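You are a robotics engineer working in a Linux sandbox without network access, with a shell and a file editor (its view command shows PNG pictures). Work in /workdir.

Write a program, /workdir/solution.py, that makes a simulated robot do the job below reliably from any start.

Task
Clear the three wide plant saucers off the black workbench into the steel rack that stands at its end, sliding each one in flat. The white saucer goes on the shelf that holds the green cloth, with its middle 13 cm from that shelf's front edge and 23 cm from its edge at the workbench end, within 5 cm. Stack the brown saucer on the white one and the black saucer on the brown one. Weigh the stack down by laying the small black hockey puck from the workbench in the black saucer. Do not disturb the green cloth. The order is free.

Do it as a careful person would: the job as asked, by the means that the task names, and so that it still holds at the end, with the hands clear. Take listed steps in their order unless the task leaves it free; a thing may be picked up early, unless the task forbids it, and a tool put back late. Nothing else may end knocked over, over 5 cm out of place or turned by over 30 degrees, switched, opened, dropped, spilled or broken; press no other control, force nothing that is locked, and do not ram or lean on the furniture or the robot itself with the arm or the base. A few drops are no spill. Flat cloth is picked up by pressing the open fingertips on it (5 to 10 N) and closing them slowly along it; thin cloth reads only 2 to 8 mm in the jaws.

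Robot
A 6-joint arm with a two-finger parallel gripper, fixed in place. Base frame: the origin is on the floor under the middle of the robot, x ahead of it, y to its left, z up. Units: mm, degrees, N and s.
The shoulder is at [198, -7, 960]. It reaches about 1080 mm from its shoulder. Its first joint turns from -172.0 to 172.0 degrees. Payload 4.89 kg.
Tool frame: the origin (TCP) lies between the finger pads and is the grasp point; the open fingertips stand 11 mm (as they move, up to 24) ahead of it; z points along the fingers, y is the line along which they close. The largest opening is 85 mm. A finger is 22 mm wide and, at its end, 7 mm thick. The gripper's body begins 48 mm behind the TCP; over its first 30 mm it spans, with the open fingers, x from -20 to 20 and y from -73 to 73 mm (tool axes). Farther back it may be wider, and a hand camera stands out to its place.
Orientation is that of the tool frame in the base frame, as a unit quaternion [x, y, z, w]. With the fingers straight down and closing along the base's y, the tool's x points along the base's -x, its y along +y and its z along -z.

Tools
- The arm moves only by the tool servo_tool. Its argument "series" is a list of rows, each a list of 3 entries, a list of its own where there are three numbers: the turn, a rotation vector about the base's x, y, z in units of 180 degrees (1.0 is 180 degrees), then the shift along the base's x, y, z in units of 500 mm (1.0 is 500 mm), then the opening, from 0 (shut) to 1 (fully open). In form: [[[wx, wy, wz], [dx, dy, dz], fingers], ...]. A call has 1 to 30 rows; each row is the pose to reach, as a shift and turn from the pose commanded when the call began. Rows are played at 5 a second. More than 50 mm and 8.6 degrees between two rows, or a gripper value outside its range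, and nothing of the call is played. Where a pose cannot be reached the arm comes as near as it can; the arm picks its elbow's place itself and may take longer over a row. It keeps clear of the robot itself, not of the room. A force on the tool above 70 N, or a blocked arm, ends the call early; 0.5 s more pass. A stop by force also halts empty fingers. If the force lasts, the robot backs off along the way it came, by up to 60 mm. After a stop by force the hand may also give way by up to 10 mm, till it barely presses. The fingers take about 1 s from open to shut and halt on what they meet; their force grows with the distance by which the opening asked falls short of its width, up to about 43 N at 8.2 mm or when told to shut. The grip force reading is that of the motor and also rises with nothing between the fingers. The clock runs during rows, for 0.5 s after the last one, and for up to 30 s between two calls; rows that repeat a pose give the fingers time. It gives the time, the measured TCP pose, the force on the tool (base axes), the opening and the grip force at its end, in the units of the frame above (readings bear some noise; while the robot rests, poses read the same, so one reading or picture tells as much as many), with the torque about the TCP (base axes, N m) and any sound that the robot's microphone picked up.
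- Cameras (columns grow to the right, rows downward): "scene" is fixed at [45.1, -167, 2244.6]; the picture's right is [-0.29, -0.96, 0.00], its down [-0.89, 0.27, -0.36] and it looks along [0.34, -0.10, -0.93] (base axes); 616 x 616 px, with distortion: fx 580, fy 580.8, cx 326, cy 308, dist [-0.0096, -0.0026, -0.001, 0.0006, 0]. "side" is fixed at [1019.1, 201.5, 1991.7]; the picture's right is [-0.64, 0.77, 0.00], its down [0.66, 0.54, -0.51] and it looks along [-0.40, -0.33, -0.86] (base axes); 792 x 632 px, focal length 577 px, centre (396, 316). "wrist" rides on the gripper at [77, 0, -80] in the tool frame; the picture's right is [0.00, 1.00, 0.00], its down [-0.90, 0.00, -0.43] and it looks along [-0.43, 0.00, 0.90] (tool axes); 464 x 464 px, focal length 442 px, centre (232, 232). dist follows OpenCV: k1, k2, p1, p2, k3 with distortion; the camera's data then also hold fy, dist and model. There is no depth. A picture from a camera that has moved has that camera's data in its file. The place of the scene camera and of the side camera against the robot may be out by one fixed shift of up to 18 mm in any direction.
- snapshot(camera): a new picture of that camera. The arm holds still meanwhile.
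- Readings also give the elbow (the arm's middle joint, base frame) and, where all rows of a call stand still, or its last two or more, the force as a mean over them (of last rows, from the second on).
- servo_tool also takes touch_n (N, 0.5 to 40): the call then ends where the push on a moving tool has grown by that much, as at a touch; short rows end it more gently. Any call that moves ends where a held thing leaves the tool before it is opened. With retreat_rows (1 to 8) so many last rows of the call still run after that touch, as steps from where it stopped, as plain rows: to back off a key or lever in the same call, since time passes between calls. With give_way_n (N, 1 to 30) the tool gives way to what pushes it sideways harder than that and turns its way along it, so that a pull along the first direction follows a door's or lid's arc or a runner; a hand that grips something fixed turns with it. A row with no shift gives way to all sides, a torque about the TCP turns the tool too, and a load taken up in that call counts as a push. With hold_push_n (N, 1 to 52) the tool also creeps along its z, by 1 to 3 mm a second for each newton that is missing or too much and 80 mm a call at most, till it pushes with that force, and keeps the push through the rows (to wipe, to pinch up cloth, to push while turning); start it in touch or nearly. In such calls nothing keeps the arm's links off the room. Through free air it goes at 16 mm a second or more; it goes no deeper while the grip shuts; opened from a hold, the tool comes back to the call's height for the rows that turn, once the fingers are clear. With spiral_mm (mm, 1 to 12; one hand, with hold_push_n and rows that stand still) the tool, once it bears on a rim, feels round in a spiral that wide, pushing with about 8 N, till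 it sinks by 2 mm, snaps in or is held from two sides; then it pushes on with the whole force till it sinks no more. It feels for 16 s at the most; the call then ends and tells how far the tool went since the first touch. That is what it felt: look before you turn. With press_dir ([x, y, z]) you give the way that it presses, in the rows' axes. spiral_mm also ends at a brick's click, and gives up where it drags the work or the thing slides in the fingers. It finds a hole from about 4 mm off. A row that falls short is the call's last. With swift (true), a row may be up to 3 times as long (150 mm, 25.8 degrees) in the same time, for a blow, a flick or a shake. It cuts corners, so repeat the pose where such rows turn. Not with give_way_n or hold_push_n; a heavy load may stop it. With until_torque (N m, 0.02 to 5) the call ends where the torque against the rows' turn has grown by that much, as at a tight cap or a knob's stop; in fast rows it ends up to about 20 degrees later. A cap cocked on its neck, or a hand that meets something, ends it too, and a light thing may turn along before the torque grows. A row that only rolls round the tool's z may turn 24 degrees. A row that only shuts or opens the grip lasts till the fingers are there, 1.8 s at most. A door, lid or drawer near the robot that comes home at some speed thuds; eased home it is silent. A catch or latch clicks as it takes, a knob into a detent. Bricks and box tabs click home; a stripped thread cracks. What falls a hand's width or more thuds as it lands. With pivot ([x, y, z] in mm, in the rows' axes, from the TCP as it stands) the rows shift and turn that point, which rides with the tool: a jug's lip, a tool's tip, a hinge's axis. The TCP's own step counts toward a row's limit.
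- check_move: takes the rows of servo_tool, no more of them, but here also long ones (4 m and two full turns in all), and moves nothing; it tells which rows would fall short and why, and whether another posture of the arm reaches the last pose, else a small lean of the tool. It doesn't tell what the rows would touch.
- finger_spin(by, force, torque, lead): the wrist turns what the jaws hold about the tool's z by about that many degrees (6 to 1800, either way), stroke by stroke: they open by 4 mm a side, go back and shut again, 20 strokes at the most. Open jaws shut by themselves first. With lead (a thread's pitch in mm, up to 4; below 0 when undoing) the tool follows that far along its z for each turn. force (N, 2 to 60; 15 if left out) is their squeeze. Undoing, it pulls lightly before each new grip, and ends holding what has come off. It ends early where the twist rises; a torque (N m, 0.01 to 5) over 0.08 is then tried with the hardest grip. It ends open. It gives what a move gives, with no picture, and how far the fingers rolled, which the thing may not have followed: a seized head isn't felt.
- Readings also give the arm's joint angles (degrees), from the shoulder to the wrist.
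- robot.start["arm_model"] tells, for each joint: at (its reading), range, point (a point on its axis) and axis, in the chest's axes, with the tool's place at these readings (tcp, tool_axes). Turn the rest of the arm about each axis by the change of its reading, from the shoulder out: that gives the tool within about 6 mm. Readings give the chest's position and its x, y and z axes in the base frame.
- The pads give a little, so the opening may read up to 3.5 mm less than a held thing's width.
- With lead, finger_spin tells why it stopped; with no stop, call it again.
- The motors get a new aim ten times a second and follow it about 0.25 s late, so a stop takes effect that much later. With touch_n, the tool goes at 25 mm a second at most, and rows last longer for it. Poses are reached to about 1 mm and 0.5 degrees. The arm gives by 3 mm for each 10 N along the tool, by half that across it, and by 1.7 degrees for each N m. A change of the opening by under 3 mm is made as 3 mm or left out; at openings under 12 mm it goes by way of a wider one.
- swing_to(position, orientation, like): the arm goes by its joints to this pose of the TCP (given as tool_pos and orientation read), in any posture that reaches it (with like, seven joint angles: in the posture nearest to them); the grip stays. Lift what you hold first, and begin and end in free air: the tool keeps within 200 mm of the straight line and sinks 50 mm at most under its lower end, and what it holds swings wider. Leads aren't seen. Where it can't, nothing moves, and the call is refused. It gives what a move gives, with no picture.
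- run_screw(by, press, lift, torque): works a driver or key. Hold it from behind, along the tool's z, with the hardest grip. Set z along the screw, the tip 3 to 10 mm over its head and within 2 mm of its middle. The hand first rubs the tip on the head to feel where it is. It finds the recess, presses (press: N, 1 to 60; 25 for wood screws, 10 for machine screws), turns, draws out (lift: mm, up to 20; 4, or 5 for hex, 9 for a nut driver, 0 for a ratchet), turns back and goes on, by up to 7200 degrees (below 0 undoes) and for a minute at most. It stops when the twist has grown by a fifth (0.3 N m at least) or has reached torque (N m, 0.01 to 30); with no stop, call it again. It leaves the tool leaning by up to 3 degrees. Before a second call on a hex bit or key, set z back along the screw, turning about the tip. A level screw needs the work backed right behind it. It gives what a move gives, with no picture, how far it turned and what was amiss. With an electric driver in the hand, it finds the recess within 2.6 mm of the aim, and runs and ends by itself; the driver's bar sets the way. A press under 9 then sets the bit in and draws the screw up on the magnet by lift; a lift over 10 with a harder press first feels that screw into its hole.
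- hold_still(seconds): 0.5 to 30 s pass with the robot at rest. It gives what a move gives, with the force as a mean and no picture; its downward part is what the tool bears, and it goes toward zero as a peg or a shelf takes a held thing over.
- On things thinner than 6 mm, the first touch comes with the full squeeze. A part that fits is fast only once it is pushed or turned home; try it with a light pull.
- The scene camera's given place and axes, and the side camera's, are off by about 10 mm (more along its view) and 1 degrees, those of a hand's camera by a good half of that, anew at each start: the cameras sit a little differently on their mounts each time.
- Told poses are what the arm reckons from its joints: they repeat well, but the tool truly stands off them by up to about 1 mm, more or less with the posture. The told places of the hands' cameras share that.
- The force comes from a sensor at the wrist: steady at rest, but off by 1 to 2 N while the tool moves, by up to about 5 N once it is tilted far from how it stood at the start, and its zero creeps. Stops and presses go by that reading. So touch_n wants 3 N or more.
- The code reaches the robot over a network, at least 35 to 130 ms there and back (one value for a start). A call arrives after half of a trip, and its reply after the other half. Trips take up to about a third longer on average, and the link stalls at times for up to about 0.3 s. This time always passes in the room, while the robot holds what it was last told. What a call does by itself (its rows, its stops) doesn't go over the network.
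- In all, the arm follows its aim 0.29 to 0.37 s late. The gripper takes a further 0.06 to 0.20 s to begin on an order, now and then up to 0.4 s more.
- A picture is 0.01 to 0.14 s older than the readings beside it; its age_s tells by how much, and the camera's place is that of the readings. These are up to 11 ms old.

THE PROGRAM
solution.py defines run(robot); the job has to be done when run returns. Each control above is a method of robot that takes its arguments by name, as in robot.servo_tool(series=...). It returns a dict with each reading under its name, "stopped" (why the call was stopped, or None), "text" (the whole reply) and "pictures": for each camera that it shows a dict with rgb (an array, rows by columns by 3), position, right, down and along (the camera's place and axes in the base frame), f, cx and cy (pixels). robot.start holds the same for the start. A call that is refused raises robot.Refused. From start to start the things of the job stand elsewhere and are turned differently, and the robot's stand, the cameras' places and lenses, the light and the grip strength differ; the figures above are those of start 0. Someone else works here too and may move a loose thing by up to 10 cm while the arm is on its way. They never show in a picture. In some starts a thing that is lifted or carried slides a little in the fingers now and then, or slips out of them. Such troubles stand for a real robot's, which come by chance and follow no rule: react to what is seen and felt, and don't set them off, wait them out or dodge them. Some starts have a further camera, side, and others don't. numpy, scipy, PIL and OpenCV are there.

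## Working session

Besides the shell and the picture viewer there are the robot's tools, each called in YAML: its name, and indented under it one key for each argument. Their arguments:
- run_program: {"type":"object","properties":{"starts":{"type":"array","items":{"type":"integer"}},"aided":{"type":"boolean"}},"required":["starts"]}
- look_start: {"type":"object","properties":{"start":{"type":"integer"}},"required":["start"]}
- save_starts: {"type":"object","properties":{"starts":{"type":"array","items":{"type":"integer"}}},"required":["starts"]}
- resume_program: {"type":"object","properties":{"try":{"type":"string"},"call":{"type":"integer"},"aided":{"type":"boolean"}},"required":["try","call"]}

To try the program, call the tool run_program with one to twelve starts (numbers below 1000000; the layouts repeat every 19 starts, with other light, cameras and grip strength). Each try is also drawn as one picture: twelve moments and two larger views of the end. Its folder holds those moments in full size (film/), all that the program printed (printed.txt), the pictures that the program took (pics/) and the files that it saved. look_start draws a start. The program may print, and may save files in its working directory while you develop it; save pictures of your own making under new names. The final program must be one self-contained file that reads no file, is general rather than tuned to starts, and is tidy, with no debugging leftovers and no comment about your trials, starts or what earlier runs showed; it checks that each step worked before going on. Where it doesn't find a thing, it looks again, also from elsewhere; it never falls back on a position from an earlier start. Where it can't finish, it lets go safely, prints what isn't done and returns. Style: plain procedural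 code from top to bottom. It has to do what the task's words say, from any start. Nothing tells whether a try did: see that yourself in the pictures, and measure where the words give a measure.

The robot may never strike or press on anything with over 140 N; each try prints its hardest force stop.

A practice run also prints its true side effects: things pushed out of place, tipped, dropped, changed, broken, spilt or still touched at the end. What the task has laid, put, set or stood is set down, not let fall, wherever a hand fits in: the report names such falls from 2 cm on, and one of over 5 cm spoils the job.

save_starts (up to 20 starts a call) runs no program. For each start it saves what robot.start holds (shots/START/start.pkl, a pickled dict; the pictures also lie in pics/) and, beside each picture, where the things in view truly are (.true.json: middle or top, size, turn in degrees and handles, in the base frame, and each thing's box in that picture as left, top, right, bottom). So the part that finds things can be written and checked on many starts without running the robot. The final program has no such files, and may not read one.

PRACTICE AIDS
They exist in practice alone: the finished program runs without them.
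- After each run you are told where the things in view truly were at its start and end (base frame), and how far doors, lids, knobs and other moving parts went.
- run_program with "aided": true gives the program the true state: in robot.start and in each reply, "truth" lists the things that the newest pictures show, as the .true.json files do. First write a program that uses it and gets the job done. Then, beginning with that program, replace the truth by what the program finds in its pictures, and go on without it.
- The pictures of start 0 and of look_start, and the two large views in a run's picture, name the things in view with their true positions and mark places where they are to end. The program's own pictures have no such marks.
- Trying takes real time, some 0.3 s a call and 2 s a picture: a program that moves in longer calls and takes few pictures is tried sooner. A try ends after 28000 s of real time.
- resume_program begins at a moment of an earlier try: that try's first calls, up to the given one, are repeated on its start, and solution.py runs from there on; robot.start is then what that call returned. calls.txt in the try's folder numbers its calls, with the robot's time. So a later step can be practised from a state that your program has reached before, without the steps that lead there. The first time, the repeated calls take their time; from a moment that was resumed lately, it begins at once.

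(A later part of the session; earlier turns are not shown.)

```bash
cd /workdir && cat build.sh && wc -l src/*.py && cat src/1_head.py src/2_arm.py
```

```text
#!/bin/bash
cd /workdir; cat src/1_head.py src/2_arm.py src/3_move.py src/${1:-4_see}.py src/5_job.py src/9_debug.py > solution.py; python3 -m py_compile solution.py
  110 src/1_head.py
  234 src/2_arm.py
  143 src/3_move.py
  360 src/4_see.py
   35 src/4_stub.py
   80 src/4a.py
  145 src/4b.py
  251 src/5_job.py
   47 src/9_debug.py
   27 src/x_exp.py
 1432 total
"""Slide three plant saucers into the rack, stack them and lay the puck on top.

Units are mm, degrees and N. Work is laid out in the rack's frame: its origin
lies on the floor under the shelf's front corner at the workbench end, x runs
along the front edge away from the bench, y to the wall and z up.
"""
import itertools

import cv2
import numpy as np
from scipy.interpolate import interp1d
from scipy.optimize import least_squares
from scipy.sparse import csr_matrix
from scipy.sparse.csgraph import dijkstra
from scipy.spatial import cKDTree
from scipy.spatial.transform import Rotation

UP = np.array([0.0, 0.0, 1.0])

# The things of the job.
COLOURS = ("white", "brown", "black")
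GOAL = np.array([230.0, 130.0])
RIM, THICK = 140.0, 22.0
RIM_SEEN = 145.0
PUCK_RADIUS, PUCK_THICK = 36.5, 25.0

# The furniture, and the boxes (low corner, high corner) that the arm keeps out of.
BENCH_TOP, SHELF_TOP = 880.0, 980.0
BENCH_FRONT, BENCH_BACK = -135.0, 422.0
INSET = 9.0
KEEP_OUT = np.array([
    [[-1800, BENCH_FRONT, 0], [-60, 450, BENCH_TOP]],  # workbench
    [[-1800, -175, 0], [-890, 450, 1100]],             # charger, battery and leads
    [[-805, 222, 0], [-635, 335, 1000]],               # inflator
    [[-830, 160, 0], [-520, 370, 910]],                # its hose
    [[-236, 125, 0], [-62, 450, 957]],                 # glove dryer
    [[-108, 106, 0], [-82, 125, 935]],                 # its switch
    [[-655, 330, 1195], [-150, 450, 1570]],            # drawer cabinet
    [[-1800, 450, 0], [1500, 600, 2500]],              # wall
    [[-1800, -1500, 0], [1500, -1020, 2500]],          # the floor behind the robot
    [[0, 0, 0], [680, 450, SHELF_TOP]],                # rack, up to the shelf
    [[0, 0, 1310], [680, 450, 2500]],                  # rack, from the next shelf on
    [[0, 0, 0], [42, 42, 2500]],                       # its front post at the bench
    [[0, 378, 0], [42, 450, 2500]],                    # its rear post at the bench
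    [[638, 0, 0], [1500, 450, 2500]],                  # its far posts and the next rack
], float)

# How the room looks from afar: boxes, and the per cent of dark, light, red, wood and blue that each shows.
SURFACES = (
    ((-5000, -5000, -10), (5000, 5000, 0), (12, 85, 1, 2, 1)),  # floor
    ((-5000, 450, 0), (5000, 600, 2500), (31, 67, 1, 1, 1)),  # wall
    ((-1500, BENCH_FRONT, 840), (-60, 450, BENCH_TOP), (83, 6, 2, 8, 1)),  # workbench top
    ((-1500, BENCH_FRONT, 0), (-60, 450, 840), (15, 54, 2, 28, 1)),  # under it
    ((-880, -170, 880), (-20, 110, 890), (71, 27, 1, 2, 1)),  # its front, with the saucers
    ((-795, 232, 880), (-645, 325, 980), (23, 3, 1, 1, 72)),  # inflator
    ((-655, 330, 1195), (-150, 450, 1570), (15, 45, 39, 1, 1)),  # drawer cabinet
    ((0, 0, 0), (1500, 450, 1800), (29, 24, 2, 44, 1)),  # racks
    ((-1, -1, 0), (42, 42, 1801), (35, 46, 1, 18, 1)),  # front post
)

# The arm: where its first two axes cross, its joint ranges, its most compact
# posture (from the second joint on) and its stand as upright cylinders
# (x, y, radius, foot, top) in the base frame.
SHOULDER = np.array([60.0, 0.0, 960.0])
JOINT_LOW = np.array([-167.0, -92.0, 8.0, -63.0, -168.0, -172.0])
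JOINT_HIGH = np.array([167.0, 109.0, 162.0, 270.0, 168.0, 172.0])
TUCKED = (-38, 135, -38, -150, 0)
STAND = np.array([[5, -72, 205, 0, 790], [-112, -192, 50, 0, 1600], [-117, -163, 160, 1545, 1750]], float)

# The hand.
OPEN = 85.0
TIP = 23.0
PINCH, PINCH_OPENING = 42.0, 36.0
PUCK_DIP = 21.0
CARRY_CEILING = 1180.0
CAMERA_PLACE = np.array([77.0, 0.0, -80.0])
CAMERA_VIEW = np.array([-0.43, 0.0, 0.903])

# What is known at the moment: the arm's readings, the rack's frame and the things seen.
now = {}


def heading(degrees):
    return np.array([np.cos(np.radians(degrees)), np.sin(np.radians(degrees)), 0.0])


def bearing(vector):
    return np.degrees(np.arctan2(vector[1], vector[0]))


def at_height(place, height):
    return np.array([place[0], place[1], height], float)


def to_base(points):
    return np.asarray(points) @ now["axes"].T + now["origin"]


def to_rack(points):
    return (np.asarray(points) - now["origin"]) @ now["axes"]


def hand_axes(course, dip, roll):
    """Tool axes for fingers that point along `course`, dipped; roll 0 has the camera on top, 90 on the right."""
    dip, roll = np.radians([dip, roll])
    z = heading(course) * np.cos(dip) - UP * np.sin(dip)
    top = heading(course) * np.sin(dip) + UP * np.cos(dip)
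    x = top * np.cos(roll) + np.cross(z, top) * np.sin(roll)
    return np.column_stack([x, np.cross(z, x), z])


# ---------------------------------------------------------------- the arm's model

def arm_shape(joints):
    """For rows of joint angles: the TCP, the tool axes and the ends of the links, in the base frame."""
    a = np.radians(np.atleast_2d(joints)).T[:, :, None]
    ahead = np.cos(a[0]) * [1, 0, 0] + np.sin(a[0]) * [0, 1, 0]
    left = np.cross(UP, ahead)
    upper, fore, drop = (ahead * np.sin(t) + UP * np.cos(t)
                         for t in (a[1], a[1] + a[2], a[1] + a[2] - a[3] + np.pi / 2))
    ends = [SHOULDER + 138 * left]
    for link in (425 * upper, -131 * left, 392 * fore, 127 * left, 100 * drop):
        ends.append(ends[-1] + link)
    z = left * np.cos(a[4]) + np.cross(left, drop) * np.sin(a[4])
    x = -drop * np.cos(a[5]) - np.cross(z, drop) * np.sin(a[5])
    return ends[-1] + 242 * z, np.stack([x, np.cross(z, x), z], -1), ends


def joints_for(place, axes):
    """The joint angles for a tool pose in the rack's frame, wrist hanging; None if out of reach or near a singularity."""
    axes = now["axes"] @ axes
    z = axes[:, 2]
    wrist = to_base(place) - 242 * z - SHOULDER
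    radius = np.hypot(wrist[0], wrist[1])
    if radius < 155:
        return None
    first = np.radians(bearing(wrist)) - np.arcsin(134 / radius)
    ahead = heading(np.degrees(first))
    left = np.cross(UP, ahead)
    fifth = -np.arccos(np.clip(z @ left, -1, 1))
    if abs(np.sin(fifth)) < 0.2:
        return None
    drop = np.cross((z - left * np.cos(fifth)) / np.sin(fifth), left)
    out, high = (wrist - 100 * drop) @ ahead, (wrist - 100 * drop)[2]
    bend = (out ** 2 + high ** 2 - 425 ** 2 - 392 ** 2) / (2 * 425 * 392)
    if abs(bend) > 1:
        return None
    elbow = np.arccos(bend)
    second = np.arctan2(out, high) - np.arctan2(392 * np.sin(elbow), 425 + 392 * bend)
    fourth = second + elbow + np.pi / 2 - np.arctan2(drop @ ahead, drop[2])
    sixth = np.arctan2(-axes[:, 0] @ np.cross(z, drop), -axes[:, 0] @ drop)
    joints = (np.degrees([first, second, elbow, fourth, fifth, sixth]) + 180) % 360 - 180
    return joints if np.all((joints > JOINT_LOW) & (joints < JOINT_HIGH)) else None


def hand_balls(opening, fingers):
    """Balls (x, y, z, radius) in the tool frame that cover the hand and what it holds."""
    balls = [[0, 0, z, 44] for z in (-255, -220, -185, -150, -115)] + [[72, 0, -88, 26], [0, 0, -85, 36]]
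    balls += [[0, y, -63, 21] for y in (-52, -26, 26, 52)]
    for side in (-1, 1):
        balls.append([0, side * (27 + 0.3 * opening), -32, 18])
        if fingers:
            balls += [[0, side * (opening / 2 + 4), z, 11] for z in (-10, 14 - opening / 9)]
    if fingers and now["held"] == "puck":
        balls += [[0, 0, 5, 36]]
    elif fingers and now["held"]:
        for radius, count in ((RIM - 7, 40), (95, 16), (50, 8)):
            balls += [[radius * x, 0, RIM - 12 + radius * y, 12]
                      for x, y, _ in map(heading, np.arange(count) * 360 / count)]
    return np.array(balls, float)


def ball_chain(start, end, count, radius):
    share = np.linspace(0, 1, count)[None, :, None]
    return start[:, None] * (1 - share) + end[:, None] * share, np.full(count, float(radius))


def join_balls(*groups):
    return np.concatenate([g[0] for g in groups], 1).astype(np.float32), np.concatenate([g[1] for g in groups])


def gap_between(one, other):
    apart = one[0][:, :, None] - other[0][:, None]
    return (np.sqrt(np.einsum("nijk,nijk->nij", apart, apart)) - one[1][:, None] - other[1]).min((1, 2))


def gap_to_cylinders(points, radii, cylinders):
    gap = np.full(len(points), np.inf)
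    for x, y, radius, foot, top in cylinders:
        aside = np.maximum(np.hypot(points[..., 0] - x, points[..., 1] - y) - radius, 0)
        above = np.maximum(np.maximum(foot - points[..., 2], points[..., 2] - top), 0)
        gap = np.minimum(gap, (np.hypot(aside, above) - radii).min(1))
    return gap


def clearance(joints, opening=None, fingers=True, without=None):
    """For rows of joint angles: how far the arm, the hand and its load stay from the room and the robot."""
    tcp, axes, ends = arm_shape(joints)
    shoulder, elbow_out, elbow_in, wrist1, wrist2, wrist3 = ends
    opening = now["width"] if opening is None else opening
    balls = hand_balls(opening, fingers)
    hand = tcp[:, None] + balls[:, :3] @ axes.transpose(0, 2, 1), balls[:, 3]
    centre = np.broadcast_to(SHOULDER, tcp.shape)
    trunk = join_balls(ball_chain(centre - 140 * UP, centre + 15 * UP, 4, 62), ball_chain(centre, shoulder, 3, 62))
    upper = join_balls(ball_chain(shoulder, elbow_out, 8, 54), ball_chain(elbow_out, elbow_in, 3, 61))
    fore = ball_chain(elbow_in, wrist1, 9, 45)
    wrist = join_balls(ball_chain(wrist1 - 0.1 * (wrist2 - wrist1), wrist2, 4, 44), ball_chain(wrist2, wrist3, 3, 44))
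    # The robot halts at fixed distances from itself, so little more room than these is needed.
    gap = 4 + 3 * np.min([gap_between(wrist, join_balls(trunk, upper)) - 42,
                          gap_between(hand, join_balls(trunk, upper)) - 31,
                          gap_between((hand[0][:, 5:], hand[1][5:]), fore) - 17 - opening / 4], 0)
    points, radii = join_balls(upper, fore, wrist, hand)
    housings = ball_chain(wrist1 + (wrist2 - wrist1) / 6, elbow_out, 2, 92)
    gap = np.minimum(gap, gap_to_cylinders(*join_balls((points, radii), housings), STAND))
    # The wrist stays ahead of the first axis, out of the shoulder's singularity.
    gap = np.minimum(gap, np.cross(wrist3 - SHOULDER, shoulder - SHOULDER)[:, 2] / 138 - 30)
    if now["held"]:
        gap = np.minimum(gap, CARRY_CEILING - tcp[:, 2])
    if now["held"] in COLOURS:
        # A saucer enters the rack flat.
        x, y, _ = to_rack(tcp + axes[:, :, 2] * (RIM - 12)).T
        gap = np.minimum(gap, np.max([-x, 30 - RIM - y, 80 - 1200 * np.abs(axes[:, 2, 2])], 0))
    points = to_rack(points).astype(np.float32)
    for low, high in KEEP_OUT.astype(np.float32):
        outside = np.maximum(np.maximum(low - points, points - high), 0)
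        gap = np.minimum(gap, (np.sqrt(np.einsum("nik,nik->ni", outside, outside)) - radii).min(1) - now["doubt"])
    lying = [(x, y, PUCK_RADIUS if name == "puck" else RIM, top - THICK, top)
             for name, (x, y, top) in now["things"].items() if name not in (now["held"], without)]
    return np.minimum(gap, gap_to_cylinders(points, radii, lying))


# ---------------------------------------------------------------- finding a way

def keep_level(joints, tipping=False):
    """Set the fourth and sixth joint so that a load stays flat; with `tipping`, a saucer keeps its forward tilt."""
    if now["held"]:
        dip, roll = (PUCK_DIP, 0) if now["held"] == "puck" else (0, 90)
        fifth, hanging = np.radians(joints[..., 4]), joints[..., 1] + joints[..., 2] - 90
        if dip or not tipping:
            lean = np.arcsin(np.clip(np.sin(np.radians(dip)) / np.minimum(np.sin(fifth), -0.01), -1, 1))
            joints[..., 3] = hanging + np.degrees(lean)
        lean = np.radians(joints[..., 3] - hanging)
        joints[..., 5] = roll + np.degrees(np.arctan2(np.sin(lean) * np.cos(fifth), np.cos(lean)))
    return joints


def joint_steps(start, end, step=1.5):
    return keep_level(np.linspace(start, end, int(np.abs(end - start).max() / step) + 2), tipping=True)


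def tightness(gaps):
    return 1 + np.exp((35 - gaps) / 9)


def leg_cost(start, end, floor):
    """The length of a straight joint move, weighted up where it is tight or singular; infinite below `floor`."""
    steps = joint_steps(start, end)
    gaps = clearance(steps)
    if gaps.min() < floor:
        return np.inf
    return np.linalg.norm(end - start) * np.mean(tightness(gaps) + (30 if now["held"] else 3) * ~regular(steps)) + 4


def regular(joints):
    """Which rows are in range and far enough from the wrist's singularity to stop at."""
    joints = np.atleast_2d(joints)
    bend = np.sin(np.radians(joints[:, 4]))
    bent = bend < -0.45 if now["held"] == "puck" else np.abs(bend) > 0.2
    return bent & np.all((joints > JOINT_LOW) & (joints < JOINT_HIGH), 1)


def roadmap_route(start, goal, floor, count, rng):
    """The cheapest route over a roadmap of random postures, whose legs are checked as they are needed."""
    spread = np.array([45, 50, 50, 35, 70, 10]) * (1 + count / 15000)
    low = np.maximum(np.minimum(start, goal) - spread, JOINT_LOW)
    high = np.minimum(np.maximum(start, goal) + spread, JOINT_HIGH)
    nodes = keep_level(rng.uniform(low, high, (count * 8, 6)))
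    height = arm_shape(nodes)[0][:, 2]
    useful = regular(nodes) & (height > BENCH_TOP) & (height < (CARRY_CEILING if now["held"] else 1600))
    nodes = np.vstack([start, goal, nodes[useful][:count]])
    if count > 1500:
        # Where the robot stands close to the rack, a saucer only gets round the post with the arm tucked in.
        tucked = np.array([[first, *TUCKED] for first in range(-90, 60, 6)], float)
        nodes = np.vstack([nodes, keep_level(tucked, tipping=True)])
    gaps = np.concatenate([clearance(part) for part in np.array_split(nodes, count // 250)])
    gaps[:2] = np.maximum(gaps[:2], 20)
    nodes, gaps = nodes[gaps > floor], gaps[gaps > floor]
    tree = cKDTree(nodes)
    near = tree.query(nodes, min(20, len(nodes)))[1]
    pairs = {(min(i, j), max(i, j)) for i, row in enumerate(near) for j in row[1:]}
    pairs |= {(min(i, j), max(i, j)) for i in (0, 1) for j in tree.query(nodes[i], min(120, len(nodes)))[1][1:]}
    index = {pair: k for k, pair in enumerate(sorted(pairs))}
    one, other = np.array(list(index)).T
    tight = tightness(gaps)
    costs = np.linalg.norm(nodes[one] - nodes[other], axis=1) * (tight[one] + tight[other]) / 2 + 4
    checked = set()
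    for _ in range(400):
        graph = csr_matrix((costs, (one, other)), shape=(len(nodes),) * 2)
        total, before = dijkstra(graph, directed=False, indices=1, return_predecessors=True)
        if not np.isfinite(total[0]):
            return None
        route = [0]
        while route[-1] != 1:
            route.append(before[route[-1]])
        fresh = {index[min(leg), max(leg)] for leg in zip(route, route[1:])} - checked
        if not fresh:
            return list(nodes[route])
        for k in fresh:
            costs[k] = leg_cost(nodes[one[k]], nodes[other[k]], floor)
        checked |= fresh
    return None


def ease_route(route, floor, rng):
    """Drop and shift the stops of a route while that makes it shorter or roomier."""
    costs = [leg_cost(a, b, floor) for a, b in zip(route, route[1:])]
    for turn in range(240):
        if len(route) < 3:
            break
        k = rng.integers(1, len(route) - 1)
        stops = [] if turn % 6 == 0 else [keep_level(route[k] + rng.normal(0, rng.choice([2, 6]), 6))]
        if stops and not regular(stops[0])[0]:
            continue
        piece = [route[k - 1], *stops, route[k + 1]]
        new = [leg_cost(a, b, floor) for a, b in zip(piece, piece[1:])]
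        if sum(new) < costs[k - 1] + costs[k]:
            route[k - 1:k + 2], costs[k - 1:k + 1] = piece, new
    return route


def find_route(start, goal, seed):
    """Joint angles to pass through, from start to goal; None if no clear way is found."""
    ends = clearance([start, goal]).min()
    steps = joint_steps(start, goal)
    if regular(steps).all() and clearance(steps).min() > min(35, ends - 3):
        return [start, goal]
    rng = np.random.default_rng(seed)
    floor = min(12, ends - 3)
    for count in (1500, 5000, 15000):
        route = roadmap_route(start, goal, floor, count, rng)
        if route:
            return ease_route(route, floor, rng)
    return None
```

```bash
cd /workdir && cat src/3_move.py
```

```text
# ---------------------------------------------------------------- moving

def note(reply):
    """Keep the readings of a reply; tell whether its call ran to the end."""
    now["joints"] = np.delete(np.array(reply["joint angles"], float), 2)
    now["tcp"] = np.array(reply["tool_pos"], float)
    now["turn"] = Rotation.from_quat(reply["orientation"])
    now["width"] = reply["width"]
    now["moment"] = np.array(reply["moment"], float)
    return not reply["stopped"]


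def hand_place():
    return to_rack(now["tcp"])


def play(robot, shifts, turns, **options):
    """Play rows of shifts (mm) and turns (degrees) in the base frame; tell whether they ran without a stop."""
    rows = [[(turn / 180).tolist(), (shift / 500).tolist(), now["opening"] / OPEN] for shift, turn in zip(shifts, turns)]
    return note(robot.servo_tool(series=rows, **options))


def glide(robot, place, axes=None, opening=None, step=20.0, rest=0, **options):
    """Move the TCP along a straight line; tell whether it arrived without a stop."""
    if opening is not None:
        now["opening"] = opening
    shift = to_base(place) - now["tcp"]
    turn = np.zeros(3)
    if axes is not None:
        turn = (Rotation.from_matrix(now["axes"] @ axes) * now["turn"].inv()).as_rotvec(degrees=True)
    count = int(min(30 - rest, max(np.linalg.norm(shift) / step, np.linalg.norm(turn) / 6) + 1))
    shares = np.minimum(np.arange(1, count + rest + 1) / count, 1)[:, None]
    return play(robot, shares * shift, shares * turn, **options) and np.linalg.norm(hand_place() - place) < 4


def set_jaws(robot, opening):
    if opening != now["opening"]:
        glide(robot, hand_place(), opening=opening, rest=5)


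def holding():
    """Whether the jaws still stand on the thing that they took."""
    return now["width"] > (60 if now["held"] == "puck" else 7)


def swing(robot, joints):
    """Go by the joints, as is needed across a singularity; tell whether that ran without a stop."""
    tcp, axes, _ = arm_shape(joints)
    try:
        return note(robot.swing_to(position=tcp[0].tolist(), like=np.insert(joints, 2, 0).tolist(),
                                   orientation=Rotation.from_matrix(axes[0]).as_quat().tolist()))
    except robot.Refused as why:
        trace("refused", now["joints"], joints, str(why)[-60:])
        return False


def sweep(robot, steps):
    """Lead the tool through as many joint steps as fit in a call, slowly where it is tight.

    Gives the number of steps that were meant to be passed, and whether the call ran without a stop.
    """
    tcp, axes, _ = arm_shape(steps)
    shifts, turns = tcp - now["tcp"], Rotation.from_matrix(axes) * now["turn"].inv()
    pace = np.clip(clearance(steps) * 1.2, 15, 30 if now["held"] else 45)
    rows = np.max([np.linalg.norm(np.diff(shifts, axis=0, prepend=0), axis=1) / pace,
                   np.abs(np.diff(steps, axis=0, prepend=now["joints"][None])).sum(1) / 16,
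                   (turns * Rotation.concatenate([Rotation.identity(), turns[:-1]]).inv()).magnitude() / 0.11], 0).cumsum()
    count = np.searchsorted(rows, rows[-1] / np.ceil(rows[-1] / 24) + 1e-6)
    rows = np.append(0, rows[:max(count, 1)])
    speeds = np.minimum(np.arange(1, rows[-1] + 4), 3.0)
    speeds = np.minimum(speeds, speeds[::-1]).cumsum()
    poses = np.vstack([np.zeros(6), np.hstack([shifts, turns.as_rotvec(degrees=True)])])[:len(rows)]
    poses = interp1d(rows / rows[-1], poses, axis=0)(speeds / speeds[-1])
    return len(rows) - 1, play(robot, poses[:, :3], poses[:, 3:])


def follow(robot, route):
    """Go along a route; tell whether its end was reached, with the load if there is one."""
    for start, end in zip(route, route[1:]):
        steps = joint_steps(start, end, 1.0)[1:]
        while len(steps):
            smooth = regular(steps)
            smooth[-1] = True
            if smooth[0]:
                count, ran = sweep(robot, steps[:len(steps) if smooth.all() else smooth.argmin()])
            else:
                count = min(smooth.argmax() + 3, len(steps))
                ran = swing(robot, steps[count - 1])
            if not ran or np.abs(now["joints"] - steps[count - 1]).max() > 8 or (now["held"] and not holding()):
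                trace("off route", ran, steps[count - 1], now["joints"], now["width"])
                return False
            steps = steps[count:]
    return True


def travel(robot, place, axes):
    """Go through free air to a pose; tell whether it was reached, with the load if there is one."""
    goal = joints_for(place, axes)
    for seed in range(4):
        if goal is None or (now["held"] and not holding()):
            return False
        route = find_route(now["joints"], goal, seed)
        if route is None:
            trace("no route", now["joints"], goal)
            return False
        if follow(robot, route):
            return True
    return False


def best_of(options, opening, without=None):
    """Choose among (cost, poses, ...) for a piece of work, counting tightness as a cost; gives (poses, ...) or None.

    The first pose is travelled to. At the others the fingers are at work, near the thing named by `without`.
    """
    best, least = None, np.inf
    for cost, poses, *rest in sorted(options, key=lambda option: option[0]):
        if cost + 8 > least:
            break
        joints = [joints_for(*pose) for pose in poses]
        if any(row is None for row in joints):
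            continue
        gaps = clearance(joints, opening, False, without)
        gaps[0] = clearance(joints[0], opening)[0]
        if gaps.min() > 6 and cost + np.mean(600 / gaps) < least:
            best, least = (poses, *rest), cost + np.mean(600 / gaps)
    return best


def look_at(robot, spot, course, slope, distance, roll=0):
    """A wrist picture of `spot`, taken as nearly as the arm allows along the given line of sight."""
    options = []
    for aside, lower, farther in itertools.product(range(-40, 41, 8), range(-24, 19, 6), (-100, -50, 0, 50, 100)):
        axes = hand_axes(course + aside, slope - lower - 25 * np.cos(np.radians(roll)), roll)
        place = spot - axes @ (CAMERA_VIEW * (distance + farther) + CAMERA_PLACE)
        options.append((abs(aside) / 2 + abs(lower) + abs(farther) / 10, [(place, axes)]))
    choice = best_of(options, OPEN)
    if choice is None or not travel(robot, *choice[0][0]):
        return None
    set_jaws(robot, OPEN)
    return remounted(tidy_picture(robot.snapshot(camera="wrist"), "wrist"), now["mount"])
```

```bash
cd /workdir && cat src/4_see.py
```

```text
# ---------------------------------------------------------------- seeing the room

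def tidy_picture(reply, camera):
    return {key: np.array(reply["pictures"][camera][key])
            for key in ("rgb", "position", "right", "down", "along", "f", "cx", "cy")}


def project(picture, points):
    """The pixels (column, row) at which points of the base frame appear."""
    ray = (np.asarray(points) - picture["position"]) @ np.column_stack([picture[k] for k in ("right", "down", "along")])
    return ray[..., :2] / np.maximum(ray[..., 2:], 1) * picture["f"] + [picture["cx"], picture["cy"]]


def rays(picture, pixels):
    """The directions, in the base frame, in which pixels look."""
    x, y = np.moveaxis((pixels - np.array([picture["cx"], picture["cy"]])) / picture["f"], -1, 0)[..., None]
    return x * picture["right"] + y * picture["down"] + picture["along"]


def surface_kinds(picture):
    """Sort the pixels of a fixed camera into dark, light, red, wood and blue (0 to 4); 5 is the rest and the robot."""
    rgb = cv2.GaussianBlur(picture["rgb"], (0, 0), 1).astype(np.float32)
    grey = rgb.min(2)
    rgb /= np.median(rgb[grey >= np.percentile(grey, 85)], axis=0)
    hue, purity, value = cv2.split(cv2.cvtColor(rgb, cv2.COLOR_RGB2HSV))
    red, wood, blue = ((np.abs((hue - middle + 180) % 360 - 180) < 16) & (purity > 0.3) & (value > 0.3)
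                       for middle in (352, 34, 218))
    kinds = np.select([red, wood, blue, value < 0.48, purity < 0.3], [2, 3, 4, 0, 1], 5).astype(np.uint8)
    tcp, _, ends = arm_shape(now["joints"])
    arm = np.vstack([SHOULDER, *ends, tcp])
    limbs = [(start, end, 75) for start, end in zip(arm, arm[1:])]
    limbs += [([x, y, foot], [x, y, top], radius) for x, y, radius, foot, top in STAND]
    for start, end, radius in limbs:
        for point in np.linspace(start, end, 20):
            size = radius * picture["f"] / max((point - picture["position"]) @ picture["along"], 100)
            cv2.circle(kinds, np.clip(project(picture, point), -2000, 2000).astype(int).tolist(), int(size), 5, -1)
    return kinds


def surfaces_met(eye, directions, pose):
    """Which of the surfaces each ray meets, with the arm at (x, y, turn) in the rack's frame."""
    turn = Rotation.from_euler("z", -pose[2], degrees=True).as_matrix().astype(np.float32)
    eye, inverse = np.float32(turn @ (eye - at_height(SHOULDER, 0)) + [*pose[:2], 0]), 1 / (turn @ directions)
    nearest, met = np.full(inverse.shape[1], np.inf), np.zeros(inverse.shape[1], int)
    for index, (*corners, _) in enumerate(SURFACES):
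        low, high = ((np.float32(corner) - eye)[:, None] * inverse for corner in corners)
        enter, leave = np.minimum(low, high).max(0), np.maximum(low, high).min(0)
        hit = (enter < leave) & (enter > 0) & (enter < nearest)
        nearest[hit], met[hit] = enter[hit], index
    return met


def room_match(views, pose):
    """How likely the pixels of the views are, with the arm at (x, y, turn) in the rack's frame."""
    odds = np.log([shares for *_, shares in SURFACES])
    return sum(odds[surfaces_met(eye, directions, pose), kinds].sum() for eye, directions, kinds in views)


def set_frame(x, y, turn):
    """Place the rack's frame so that the arm's first axis stands at (x, y) in it."""
    now["axes"] = Rotation.from_euler("z", turn, degrees=True).as_matrix()
    now["origin"] = at_height(SHOULDER, 0) - now["axes"] @ [x, y, 0]


def guess_frame(pictures):
    """Find the rack's frame roughly, by matching the furniture with the pictures of the fixed cameras."""
    def views(stride):
        for picture, kinds in seen:
            rows, columns = np.nonzero(kinds < 5)
            pixels = np.column_stack([columns, rows])[::stride]
            yield picture["position"], np.float32(rays(picture, pixels).T), kinds[rows, columns][::stride]

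    seen = [(picture, surface_kinds(picture)) for picture in pictures]
    few, many = list(views(401)), list(views(37))
    poses = itertools.product(range(-700, 301, 125), range(-900, -299, 120), range(0, 360, 12))
    pose = np.array(max(poses, key=lambda pose: room_match(few, pose)), float)
    for size in (60, 40, 25, 15, 10, 6, 4):
        steps = np.array(list(itertools.product((0, -1, 1), repeat=3))) * [size, size, size / 10]
        for _ in range(5):
            step = max(steps, key=lambda step: room_match(many, pose + step))
            pose += step
            if not step.any():
                break
    set_frame(*pose)


# ---------------------------------------------------------------- seeing with the wrist camera

def remounted(picture, mount):
    """The picture with its camera shifted (mm) and turned (degrees) along and about the camera's own axes."""
    axes = np.column_stack([picture["right"], picture["down"], picture["along"]])
    right, down, along = (axes @ Rotation.from_rotvec(mount[3:], degrees=True).as_matrix()).T
    return {**picture, "position": picture["position"] + axes @ mount[:3], "right": right, "down": down, "along": along}


def shades(picture):
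    """The picture as logarithms of brightness, redness and yellowness."""
    sharp, soft = (np.log(cv2.GaussianBlur(np.float32(picture["rgb"]), (0, 0), blur) + 6) for blur in (0.8, 1.6))
    return np.dstack([sharp.mean(2), soft[..., 0] - soft[..., 1], soft[..., 1] - soft[..., 2]])


def sample(image, picture, points):
    """The image's values at points of the rack's frame; NaN outside the picture."""
    pixels = np.float32(project(picture, to_base(points))).reshape(len(points), -1, 2)
    values = cv2.remap(image, pixels, None, cv2.INTER_LINEAR, borderValue=(np.nan,) * 4)
    return values.reshape(points.shape[:-1] + image.shape[2:])


def unlike(one, other):
    return np.linalg.norm((one - other) * np.float32([1, 2.5, 2.5]), axis=-1)


def on_level(picture, pixels, heights):
    """Where, in the base frame, pixels meet the given heights."""
    ways = rays(picture, pixels)
    return picture["position"] + ways * ((heights - picture["position"][2]) / ways[:, 2])[:, None]


def trace_edge(picture, points, outward, reach, change):
    """Move points along `outward` to where the picture changes most; gives those that lie on a clear edge.

    `change` rates the step from the shades inside an edge to those outside it.
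    """
    offsets = np.arange(-reach - 2, reach + 2.1, 0.5)
    profiles = sample(shades(picture), picture, points[:, None] + offsets[:, None] * outward[:, None])
    steps = np.nan_to_num(change(profiles[:, :-8], profiles[:, 8:]))
    best = steps.argmax(1)
    clear = (steps.max(1) > 0.1) & (best > 0) & (best < steps.shape[1] - 1) & np.isfinite(profiles).all((1, 2))
    return (points + offsets[4 + best, None] * outward)[clear]


def shelf_edges(count):
    """Points on the front, end and back edge of the shelf's board, and the outward direction at each."""
    sides = ((50, INSET), (620, INSET), -90), ((INSET, 50), (INSET, 370), 180), ((50, 408), (620, 408), 90)
    points = [np.linspace(at_height(start, SHELF_TOP), at_height(end, SHELF_TOP), count) for start, end, _ in sides]
    return np.vstack(points), np.repeat([heading(side[2]) for side in sides], count, 0)


def mean_at(image, picture, points, poses):
    """The image's mean over points of the rack's frame, for each shift and turn (x, y, degrees) of that frame."""
    turns = Rotation.from_euler("z", poses[:, 2:], degrees=True).as_matrix()
    moved = points @ turns.transpose(0, 2, 1) + poses[:, None] * [1, 1, 0]
    return np.nan_to_num(sample(image, picture, moved), nan=0.5).mean(1)


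def move_frame(x, y, turn):
    now["origin"] = to_base([x, y, 0])
    now["axes"] = now["axes"] @ Rotation.from_euler("z", turn, degrees=True).as_matrix()


def fit_shelf(picture):
    """Set the rack's frame by the board that holds the green cloth; gives the points seen on its front and end edge."""
    _, redness, yellowness = cv2.split(shades(picture))
    board, cloth = np.clip(yellowness * 5 - 0.75, 0, 1), np.float32((redness < -0.2) & (yellowness > 0.15))
    points, outward = shelf_edges(20)
    inside = np.array(list(itertools.product(range(60, 621, 40), range(30, 391, 40), [SHELF_TOP])))
    pose = np.zeros(3)
    for size, span in ((16, 10), (6, 4), (2, 4)):
        poses = pose + np.array(list(itertools.product(range(-span, span + 1), repeat=3))) * [size, size, size / 16]
        band = outward * (size / 2 + 3)
        inner, outer, middle = (mean_at(board, picture, part, poses) for part in (points - band, points + band, inside))
        pose, score = poses[(inner - outer + middle).argmax()], (inner - outer + middle).max()
    trace("shelf", pose, score * 100, mean_at(cloth, picture, inside, pose[None]) * 100)
    if score < 1.1 or cloth.mean() < 0.003:
        return np.zeros((0, 3))
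    move_frame(*pose)
    found = trace_edge(picture, *shelf_edges(50), 6, lambda inner, outer: (inner - outer)[..., 2])
    return found[found[:, 1] < 390]


def bench_back(picture):
    """The points seen on the edge where the dark bench meets the light wall."""
    points = np.linspace([-660, BENCH_BACK, BENCH_TOP], [-260, BENCH_BACK, BENCH_TOP], 40)
    return trace_edge(picture, points, np.tile(heading(90), (40, 1)), 30, lambda inner, outer: (outer - inner)[..., 0] - 0.3)


def outline(picture, top, radius, count):
    """The outline of a disc as the camera sees it, from the middle of its top, and the outward directions.

    The puck shows its wall on the near side. A stacked saucer's near side is left out: the rims under it show there.
    """
    outward = np.array([heading(angle) for angle in np.arange(count) * 360 / count])
    near = outward @ (to_rack(picture["position"]) - top) > radius
    if radius < RIM / 2:
        return outward * radius - PUCK_THICK * near[:, None] * UP, outward
    if top[2] > SHELF_TOP + 1.5 * THICK:
        outward = outward[outward @ heading(bearing(to_rack(picture["position"]) - top)) < 0.5]
    return outward * radius, outward


def discs(picture, around, reach, radius, slack=2):
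    """The evenly coloured discs whose tops lie level with `around` and within `reach` of it, the clearest first.

    Gives for each the middle of its top, its shade and the points seen on its outline.
    """
    image, band = shades(picture), 3 + radius / 30
    grid = np.arange(-reach, reach + 1, 4.0)
    tops = around + np.array(list(itertools.product(grid, grid, [0])))
    rim, outward = outline(picture, around, radius, 48)
    body = sample(image, picture, tops[:, None] + [heading(angle) * radius * 0.6 for angle in range(0, 360, 30)])
    shade = np.median(np.nan_to_num(body), 1)
    inner, outer = (unlike(sample(image, picture, tops[:, None] + rim + outward * d), shade[:, None]) for d in (-band, band))
    scores = np.nan_to_num(np.clip((outer - inner) / (0.25 + inner), -0.3, 1)).mean(1)
    sizes = [-np.inf, -np.inf, radius - slack], [np.inf, np.inf, radius + slack]
    while scores.max() > 0.3:
        best = scores.argmax()
        circle = np.append(tops[best, :2], radius)
        for search in (2 * band, 4):
            top = at_height(circle, around[2])
            rim, outward = outline(picture, top, circle[2], 120)
            found = trace_edge(picture, top + rim, outward, search,
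                               lambda inner, outer: unlike(outer, shade[best]) - unlike(inner, shade[best]))
            fit = least_squares(lambda circle: np.linalg.norm(found[:, :2] - circle[:2], axis=1) - circle[2],
                                circle, loss="cauchy", bounds=sizes)
            circle = fit.x
        now["dbg"] = scores[best], np.sum(np.abs(fit.fun) < 2), circle[2]
        if np.sum(np.abs(fit.fun) < 2) > 0.42 * len(rim):
            yield at_height(circle, around[2]), shade[best], found[np.abs(fit.fun) < 3]
        scores[np.linalg.norm(tops - tops[best], axis=1) < radius / 2] = 0


def calibrate(edges, rims):
    """Fit the camera's seat on the hand and the rack's frame to what was seen from several sides.

    `edges` holds (picture, points in the base frame) for the furniture's edges, `rims` a list of such for each saucer.
    """
    def spots(sighting, mount):
        picture, points = sighting
        return to_rack(on_level(remounted(picture, mount), project(picture, points), points[:, 2]))

    def misfits(values):
        mount, pose, middles = values[:6], values[6:9], values[9:].reshape(-1, 2)
        turn = Rotation.from_euler("z", pose[2], degrees=True).as_matrix()
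        x, y, _ = ((np.vstack([spots(sighting, mount) for sighting in edges]) - pose * [1, 1, 0]) @ turn).T
        parts = [mount / [4, 4, 9, 0.6, 0.6, 0.6], np.where(x < -100, y - BENCH_BACK, np.minimum(x, y) - INSET) / 3]
        parts += [(np.linalg.norm(spots(sighting, mount)[:, :2] - middle, axis=1) - RIM_SEEN) / 2
                  for middle, sightings in zip(middles, rims) for sighting in sightings]
        return np.concatenate(parts)

    values = np.concatenate([np.zeros(9), *[to_rack(sightings[0][1]).mean(0)[:2] for sightings in rims]])
    for loss in ("linear", "soft_l1"):
        values = least_squares(misfits, values, loss=loss, f_scale=0.5).x
    now["mount"] = values[:6]
    move_frame(*values[6:9])


# ---------------------------------------------------------------- finding things

def find_rack(robot):
    """Find the rack's frame with the wrist camera; gives the sightings of the shelf's edges, none if it is not seen."""
    edges = []
    for course, distance, x in ((52, 600, 150), (50, 520, 110), (36, 600, 150), (66, 520, 220), (50, 560, -20)):
        picture = look_at(robot, np.array([x, 130, SHELF_TOP]), course, 46, distance)
        found = fit_shelf(picture) if picture else np.zeros((0, 3))
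        if np.sum(found[:, 0] < 20) > 15 and np.sum(found[:, 1] < 20) > 15:
            edges.append((picture, to_base(found)))
            now["doubt"] = 15
            if len(edges) == 2:
                break
    return edges


def find_workplace(robot):
    """Find the rack and the saucers, and learn how the wrist camera sits; tell whether the rack was found."""
    fixed = [name for name in ("scene", "side") if name in robot.start["pictures"]]
    guess_frame([tidy_picture(robot.start, name) for name in fixed])
    edges = find_rack(robot)
    if not edges:
        guess_frame([tidy_picture(robot.snapshot(camera=name), name) for name in fixed])
        edges = find_rack(robot)
    if not edges:
        return False
    pictures, saucers = [], []
    for x, course, distance, roll in ((-250, 80, 540, 70), (-450, 110, 400, -70), (-600, 100, 560, 0)):
        spot = np.array([x, 0, BENCH_TOP + THICK])
        picture = look_at(robot, spot, course, 62, distance, roll)
        if not picture:
            continue
        pictures.append((picture, spot))
        edges.append((picture, to_base(bench_back(picture))))
        for top, shade, rim in discs(picture, spot, 240, RIM_SEEN, slack=8):
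            if all(np.linalg.norm(top - saucer[0]) > 30 for saucer in saucers):
                saucers.append((top, shade, []))
            min(saucers, key=lambda saucer: np.linalg.norm(top - saucer[0]))[2].append((picture, to_base(rim)))
    calibrate(edges, [sightings for *_, sightings in saucers])
    now["doubt"] = 0
    redness = [shade[1] for _, shade, _ in saucers if colour_of(shade) != "white"]
    if redness and np.ptp(redness) > 0.1:
        now["tint"] = (min(redness) + max(redness)) / 2 + 0.02
    for picture, spot in pictures:
        note_saucers(remounted(picture, now["mount"]), spot, 240)
    trace("workplace", now["mount"], now["things"], np.array(redness) * 100, frame_error())
    return True


def colour_of(shade):
    return "white" if shade[0] > 4.7 else "brown" if shade[1] > now["tint"] else "black"


def note_saucers(picture, around, reach):
    """Keep the places of the saucers that lie level with `around`; gives their colours."""
    seen = {}
    for top, shade, _ in discs(picture, around, reach, RIM_SEEN):
        seen.setdefault(colour_of(shade), top)
        trace("  saw", colour_of(shade), top, np.array(shade) * 100, np.array(now["dbg"]) * [100, 1, 1], "err", thing_error(colour_of(shade), top))
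    now["things"].update(seen)
    return list(seen)


def bench_spots(name, rows, height):
    """Where to look for a thing: where it was last seen on the bench, then all over the bench."""
    spots = [np.array([x, y, height]) for y in rows for x in (-220, -450, -700)]
    last = now["things"].pop(name, None)
    return spots if last is None or last[2] > SHELF_TOP else [last, *sorted(spots, key=lambda s: np.linalg.norm(s - last))]


def find_saucer(robot, name):
    """Look for a saucer on the bench; tell whether it was seen."""
    now["tag"] = "bench " + name
    for spot in bench_spots(name, (-20, 150), BENCH_TOP + THICK):
        picture = look_at(robot, spot - [0, 20, 0], 90, 72, 500)
        if picture and name in note_saucers(picture, spot, 200):
            return True
    return False


def look_in_rack(robot, spot):
    """Pictures of a spot in the rack, from one side after another."""
    for course, slope, distance in ((75, 50, 420), (60, 42, 500), (90, 44, 460)):
        picture = look_at(robot, spot, course, slope, distance)
        if picture:
            yield picture


def find_in_rack(robot, name, target):
    """Look for a saucer in the rack, level with `target`; tell whether it was seen."""
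    now["tag"] = "rack " + name
    return any(name in note_saucers(picture, target, 180) for picture in look_in_rack(robot, target - [10, 25, 0]))


def note_puck(picture, around, reach):
    """Keep the puck's place if it is seen level with `around`: a disc that is darker than what it lies on."""
    for top, shade, _ in discs(picture, around, reach, PUCK_RADIUS + 1):
        ground = sample(shades(picture), picture, top + [heading(angle) * 75 for angle in range(0, 360, 15)])
        trace("  puck?", top, shade * 100, np.nanmedian(ground[:, 0]) * 100, np.array(now["dbg"]) * [100, 1, 1], "err", thing_error("puck", top))
        if shade[0] < np.nanmedian(ground[:, 0]) - 0.3:
            now["things"]["puck"] = top
            return True
    return False


def find_puck(robot):
    """Look for the puck on the bench; tell whether it was seen."""
    now["tag"] = "puck"
    for spot in bench_spots("puck", (240, 0), BENCH_TOP + PUCK_THICK):
        picture = look_at(robot, spot, 90, 58, 500)
        if picture and note_puck(picture, spot, 200):
            return True
    return False
```

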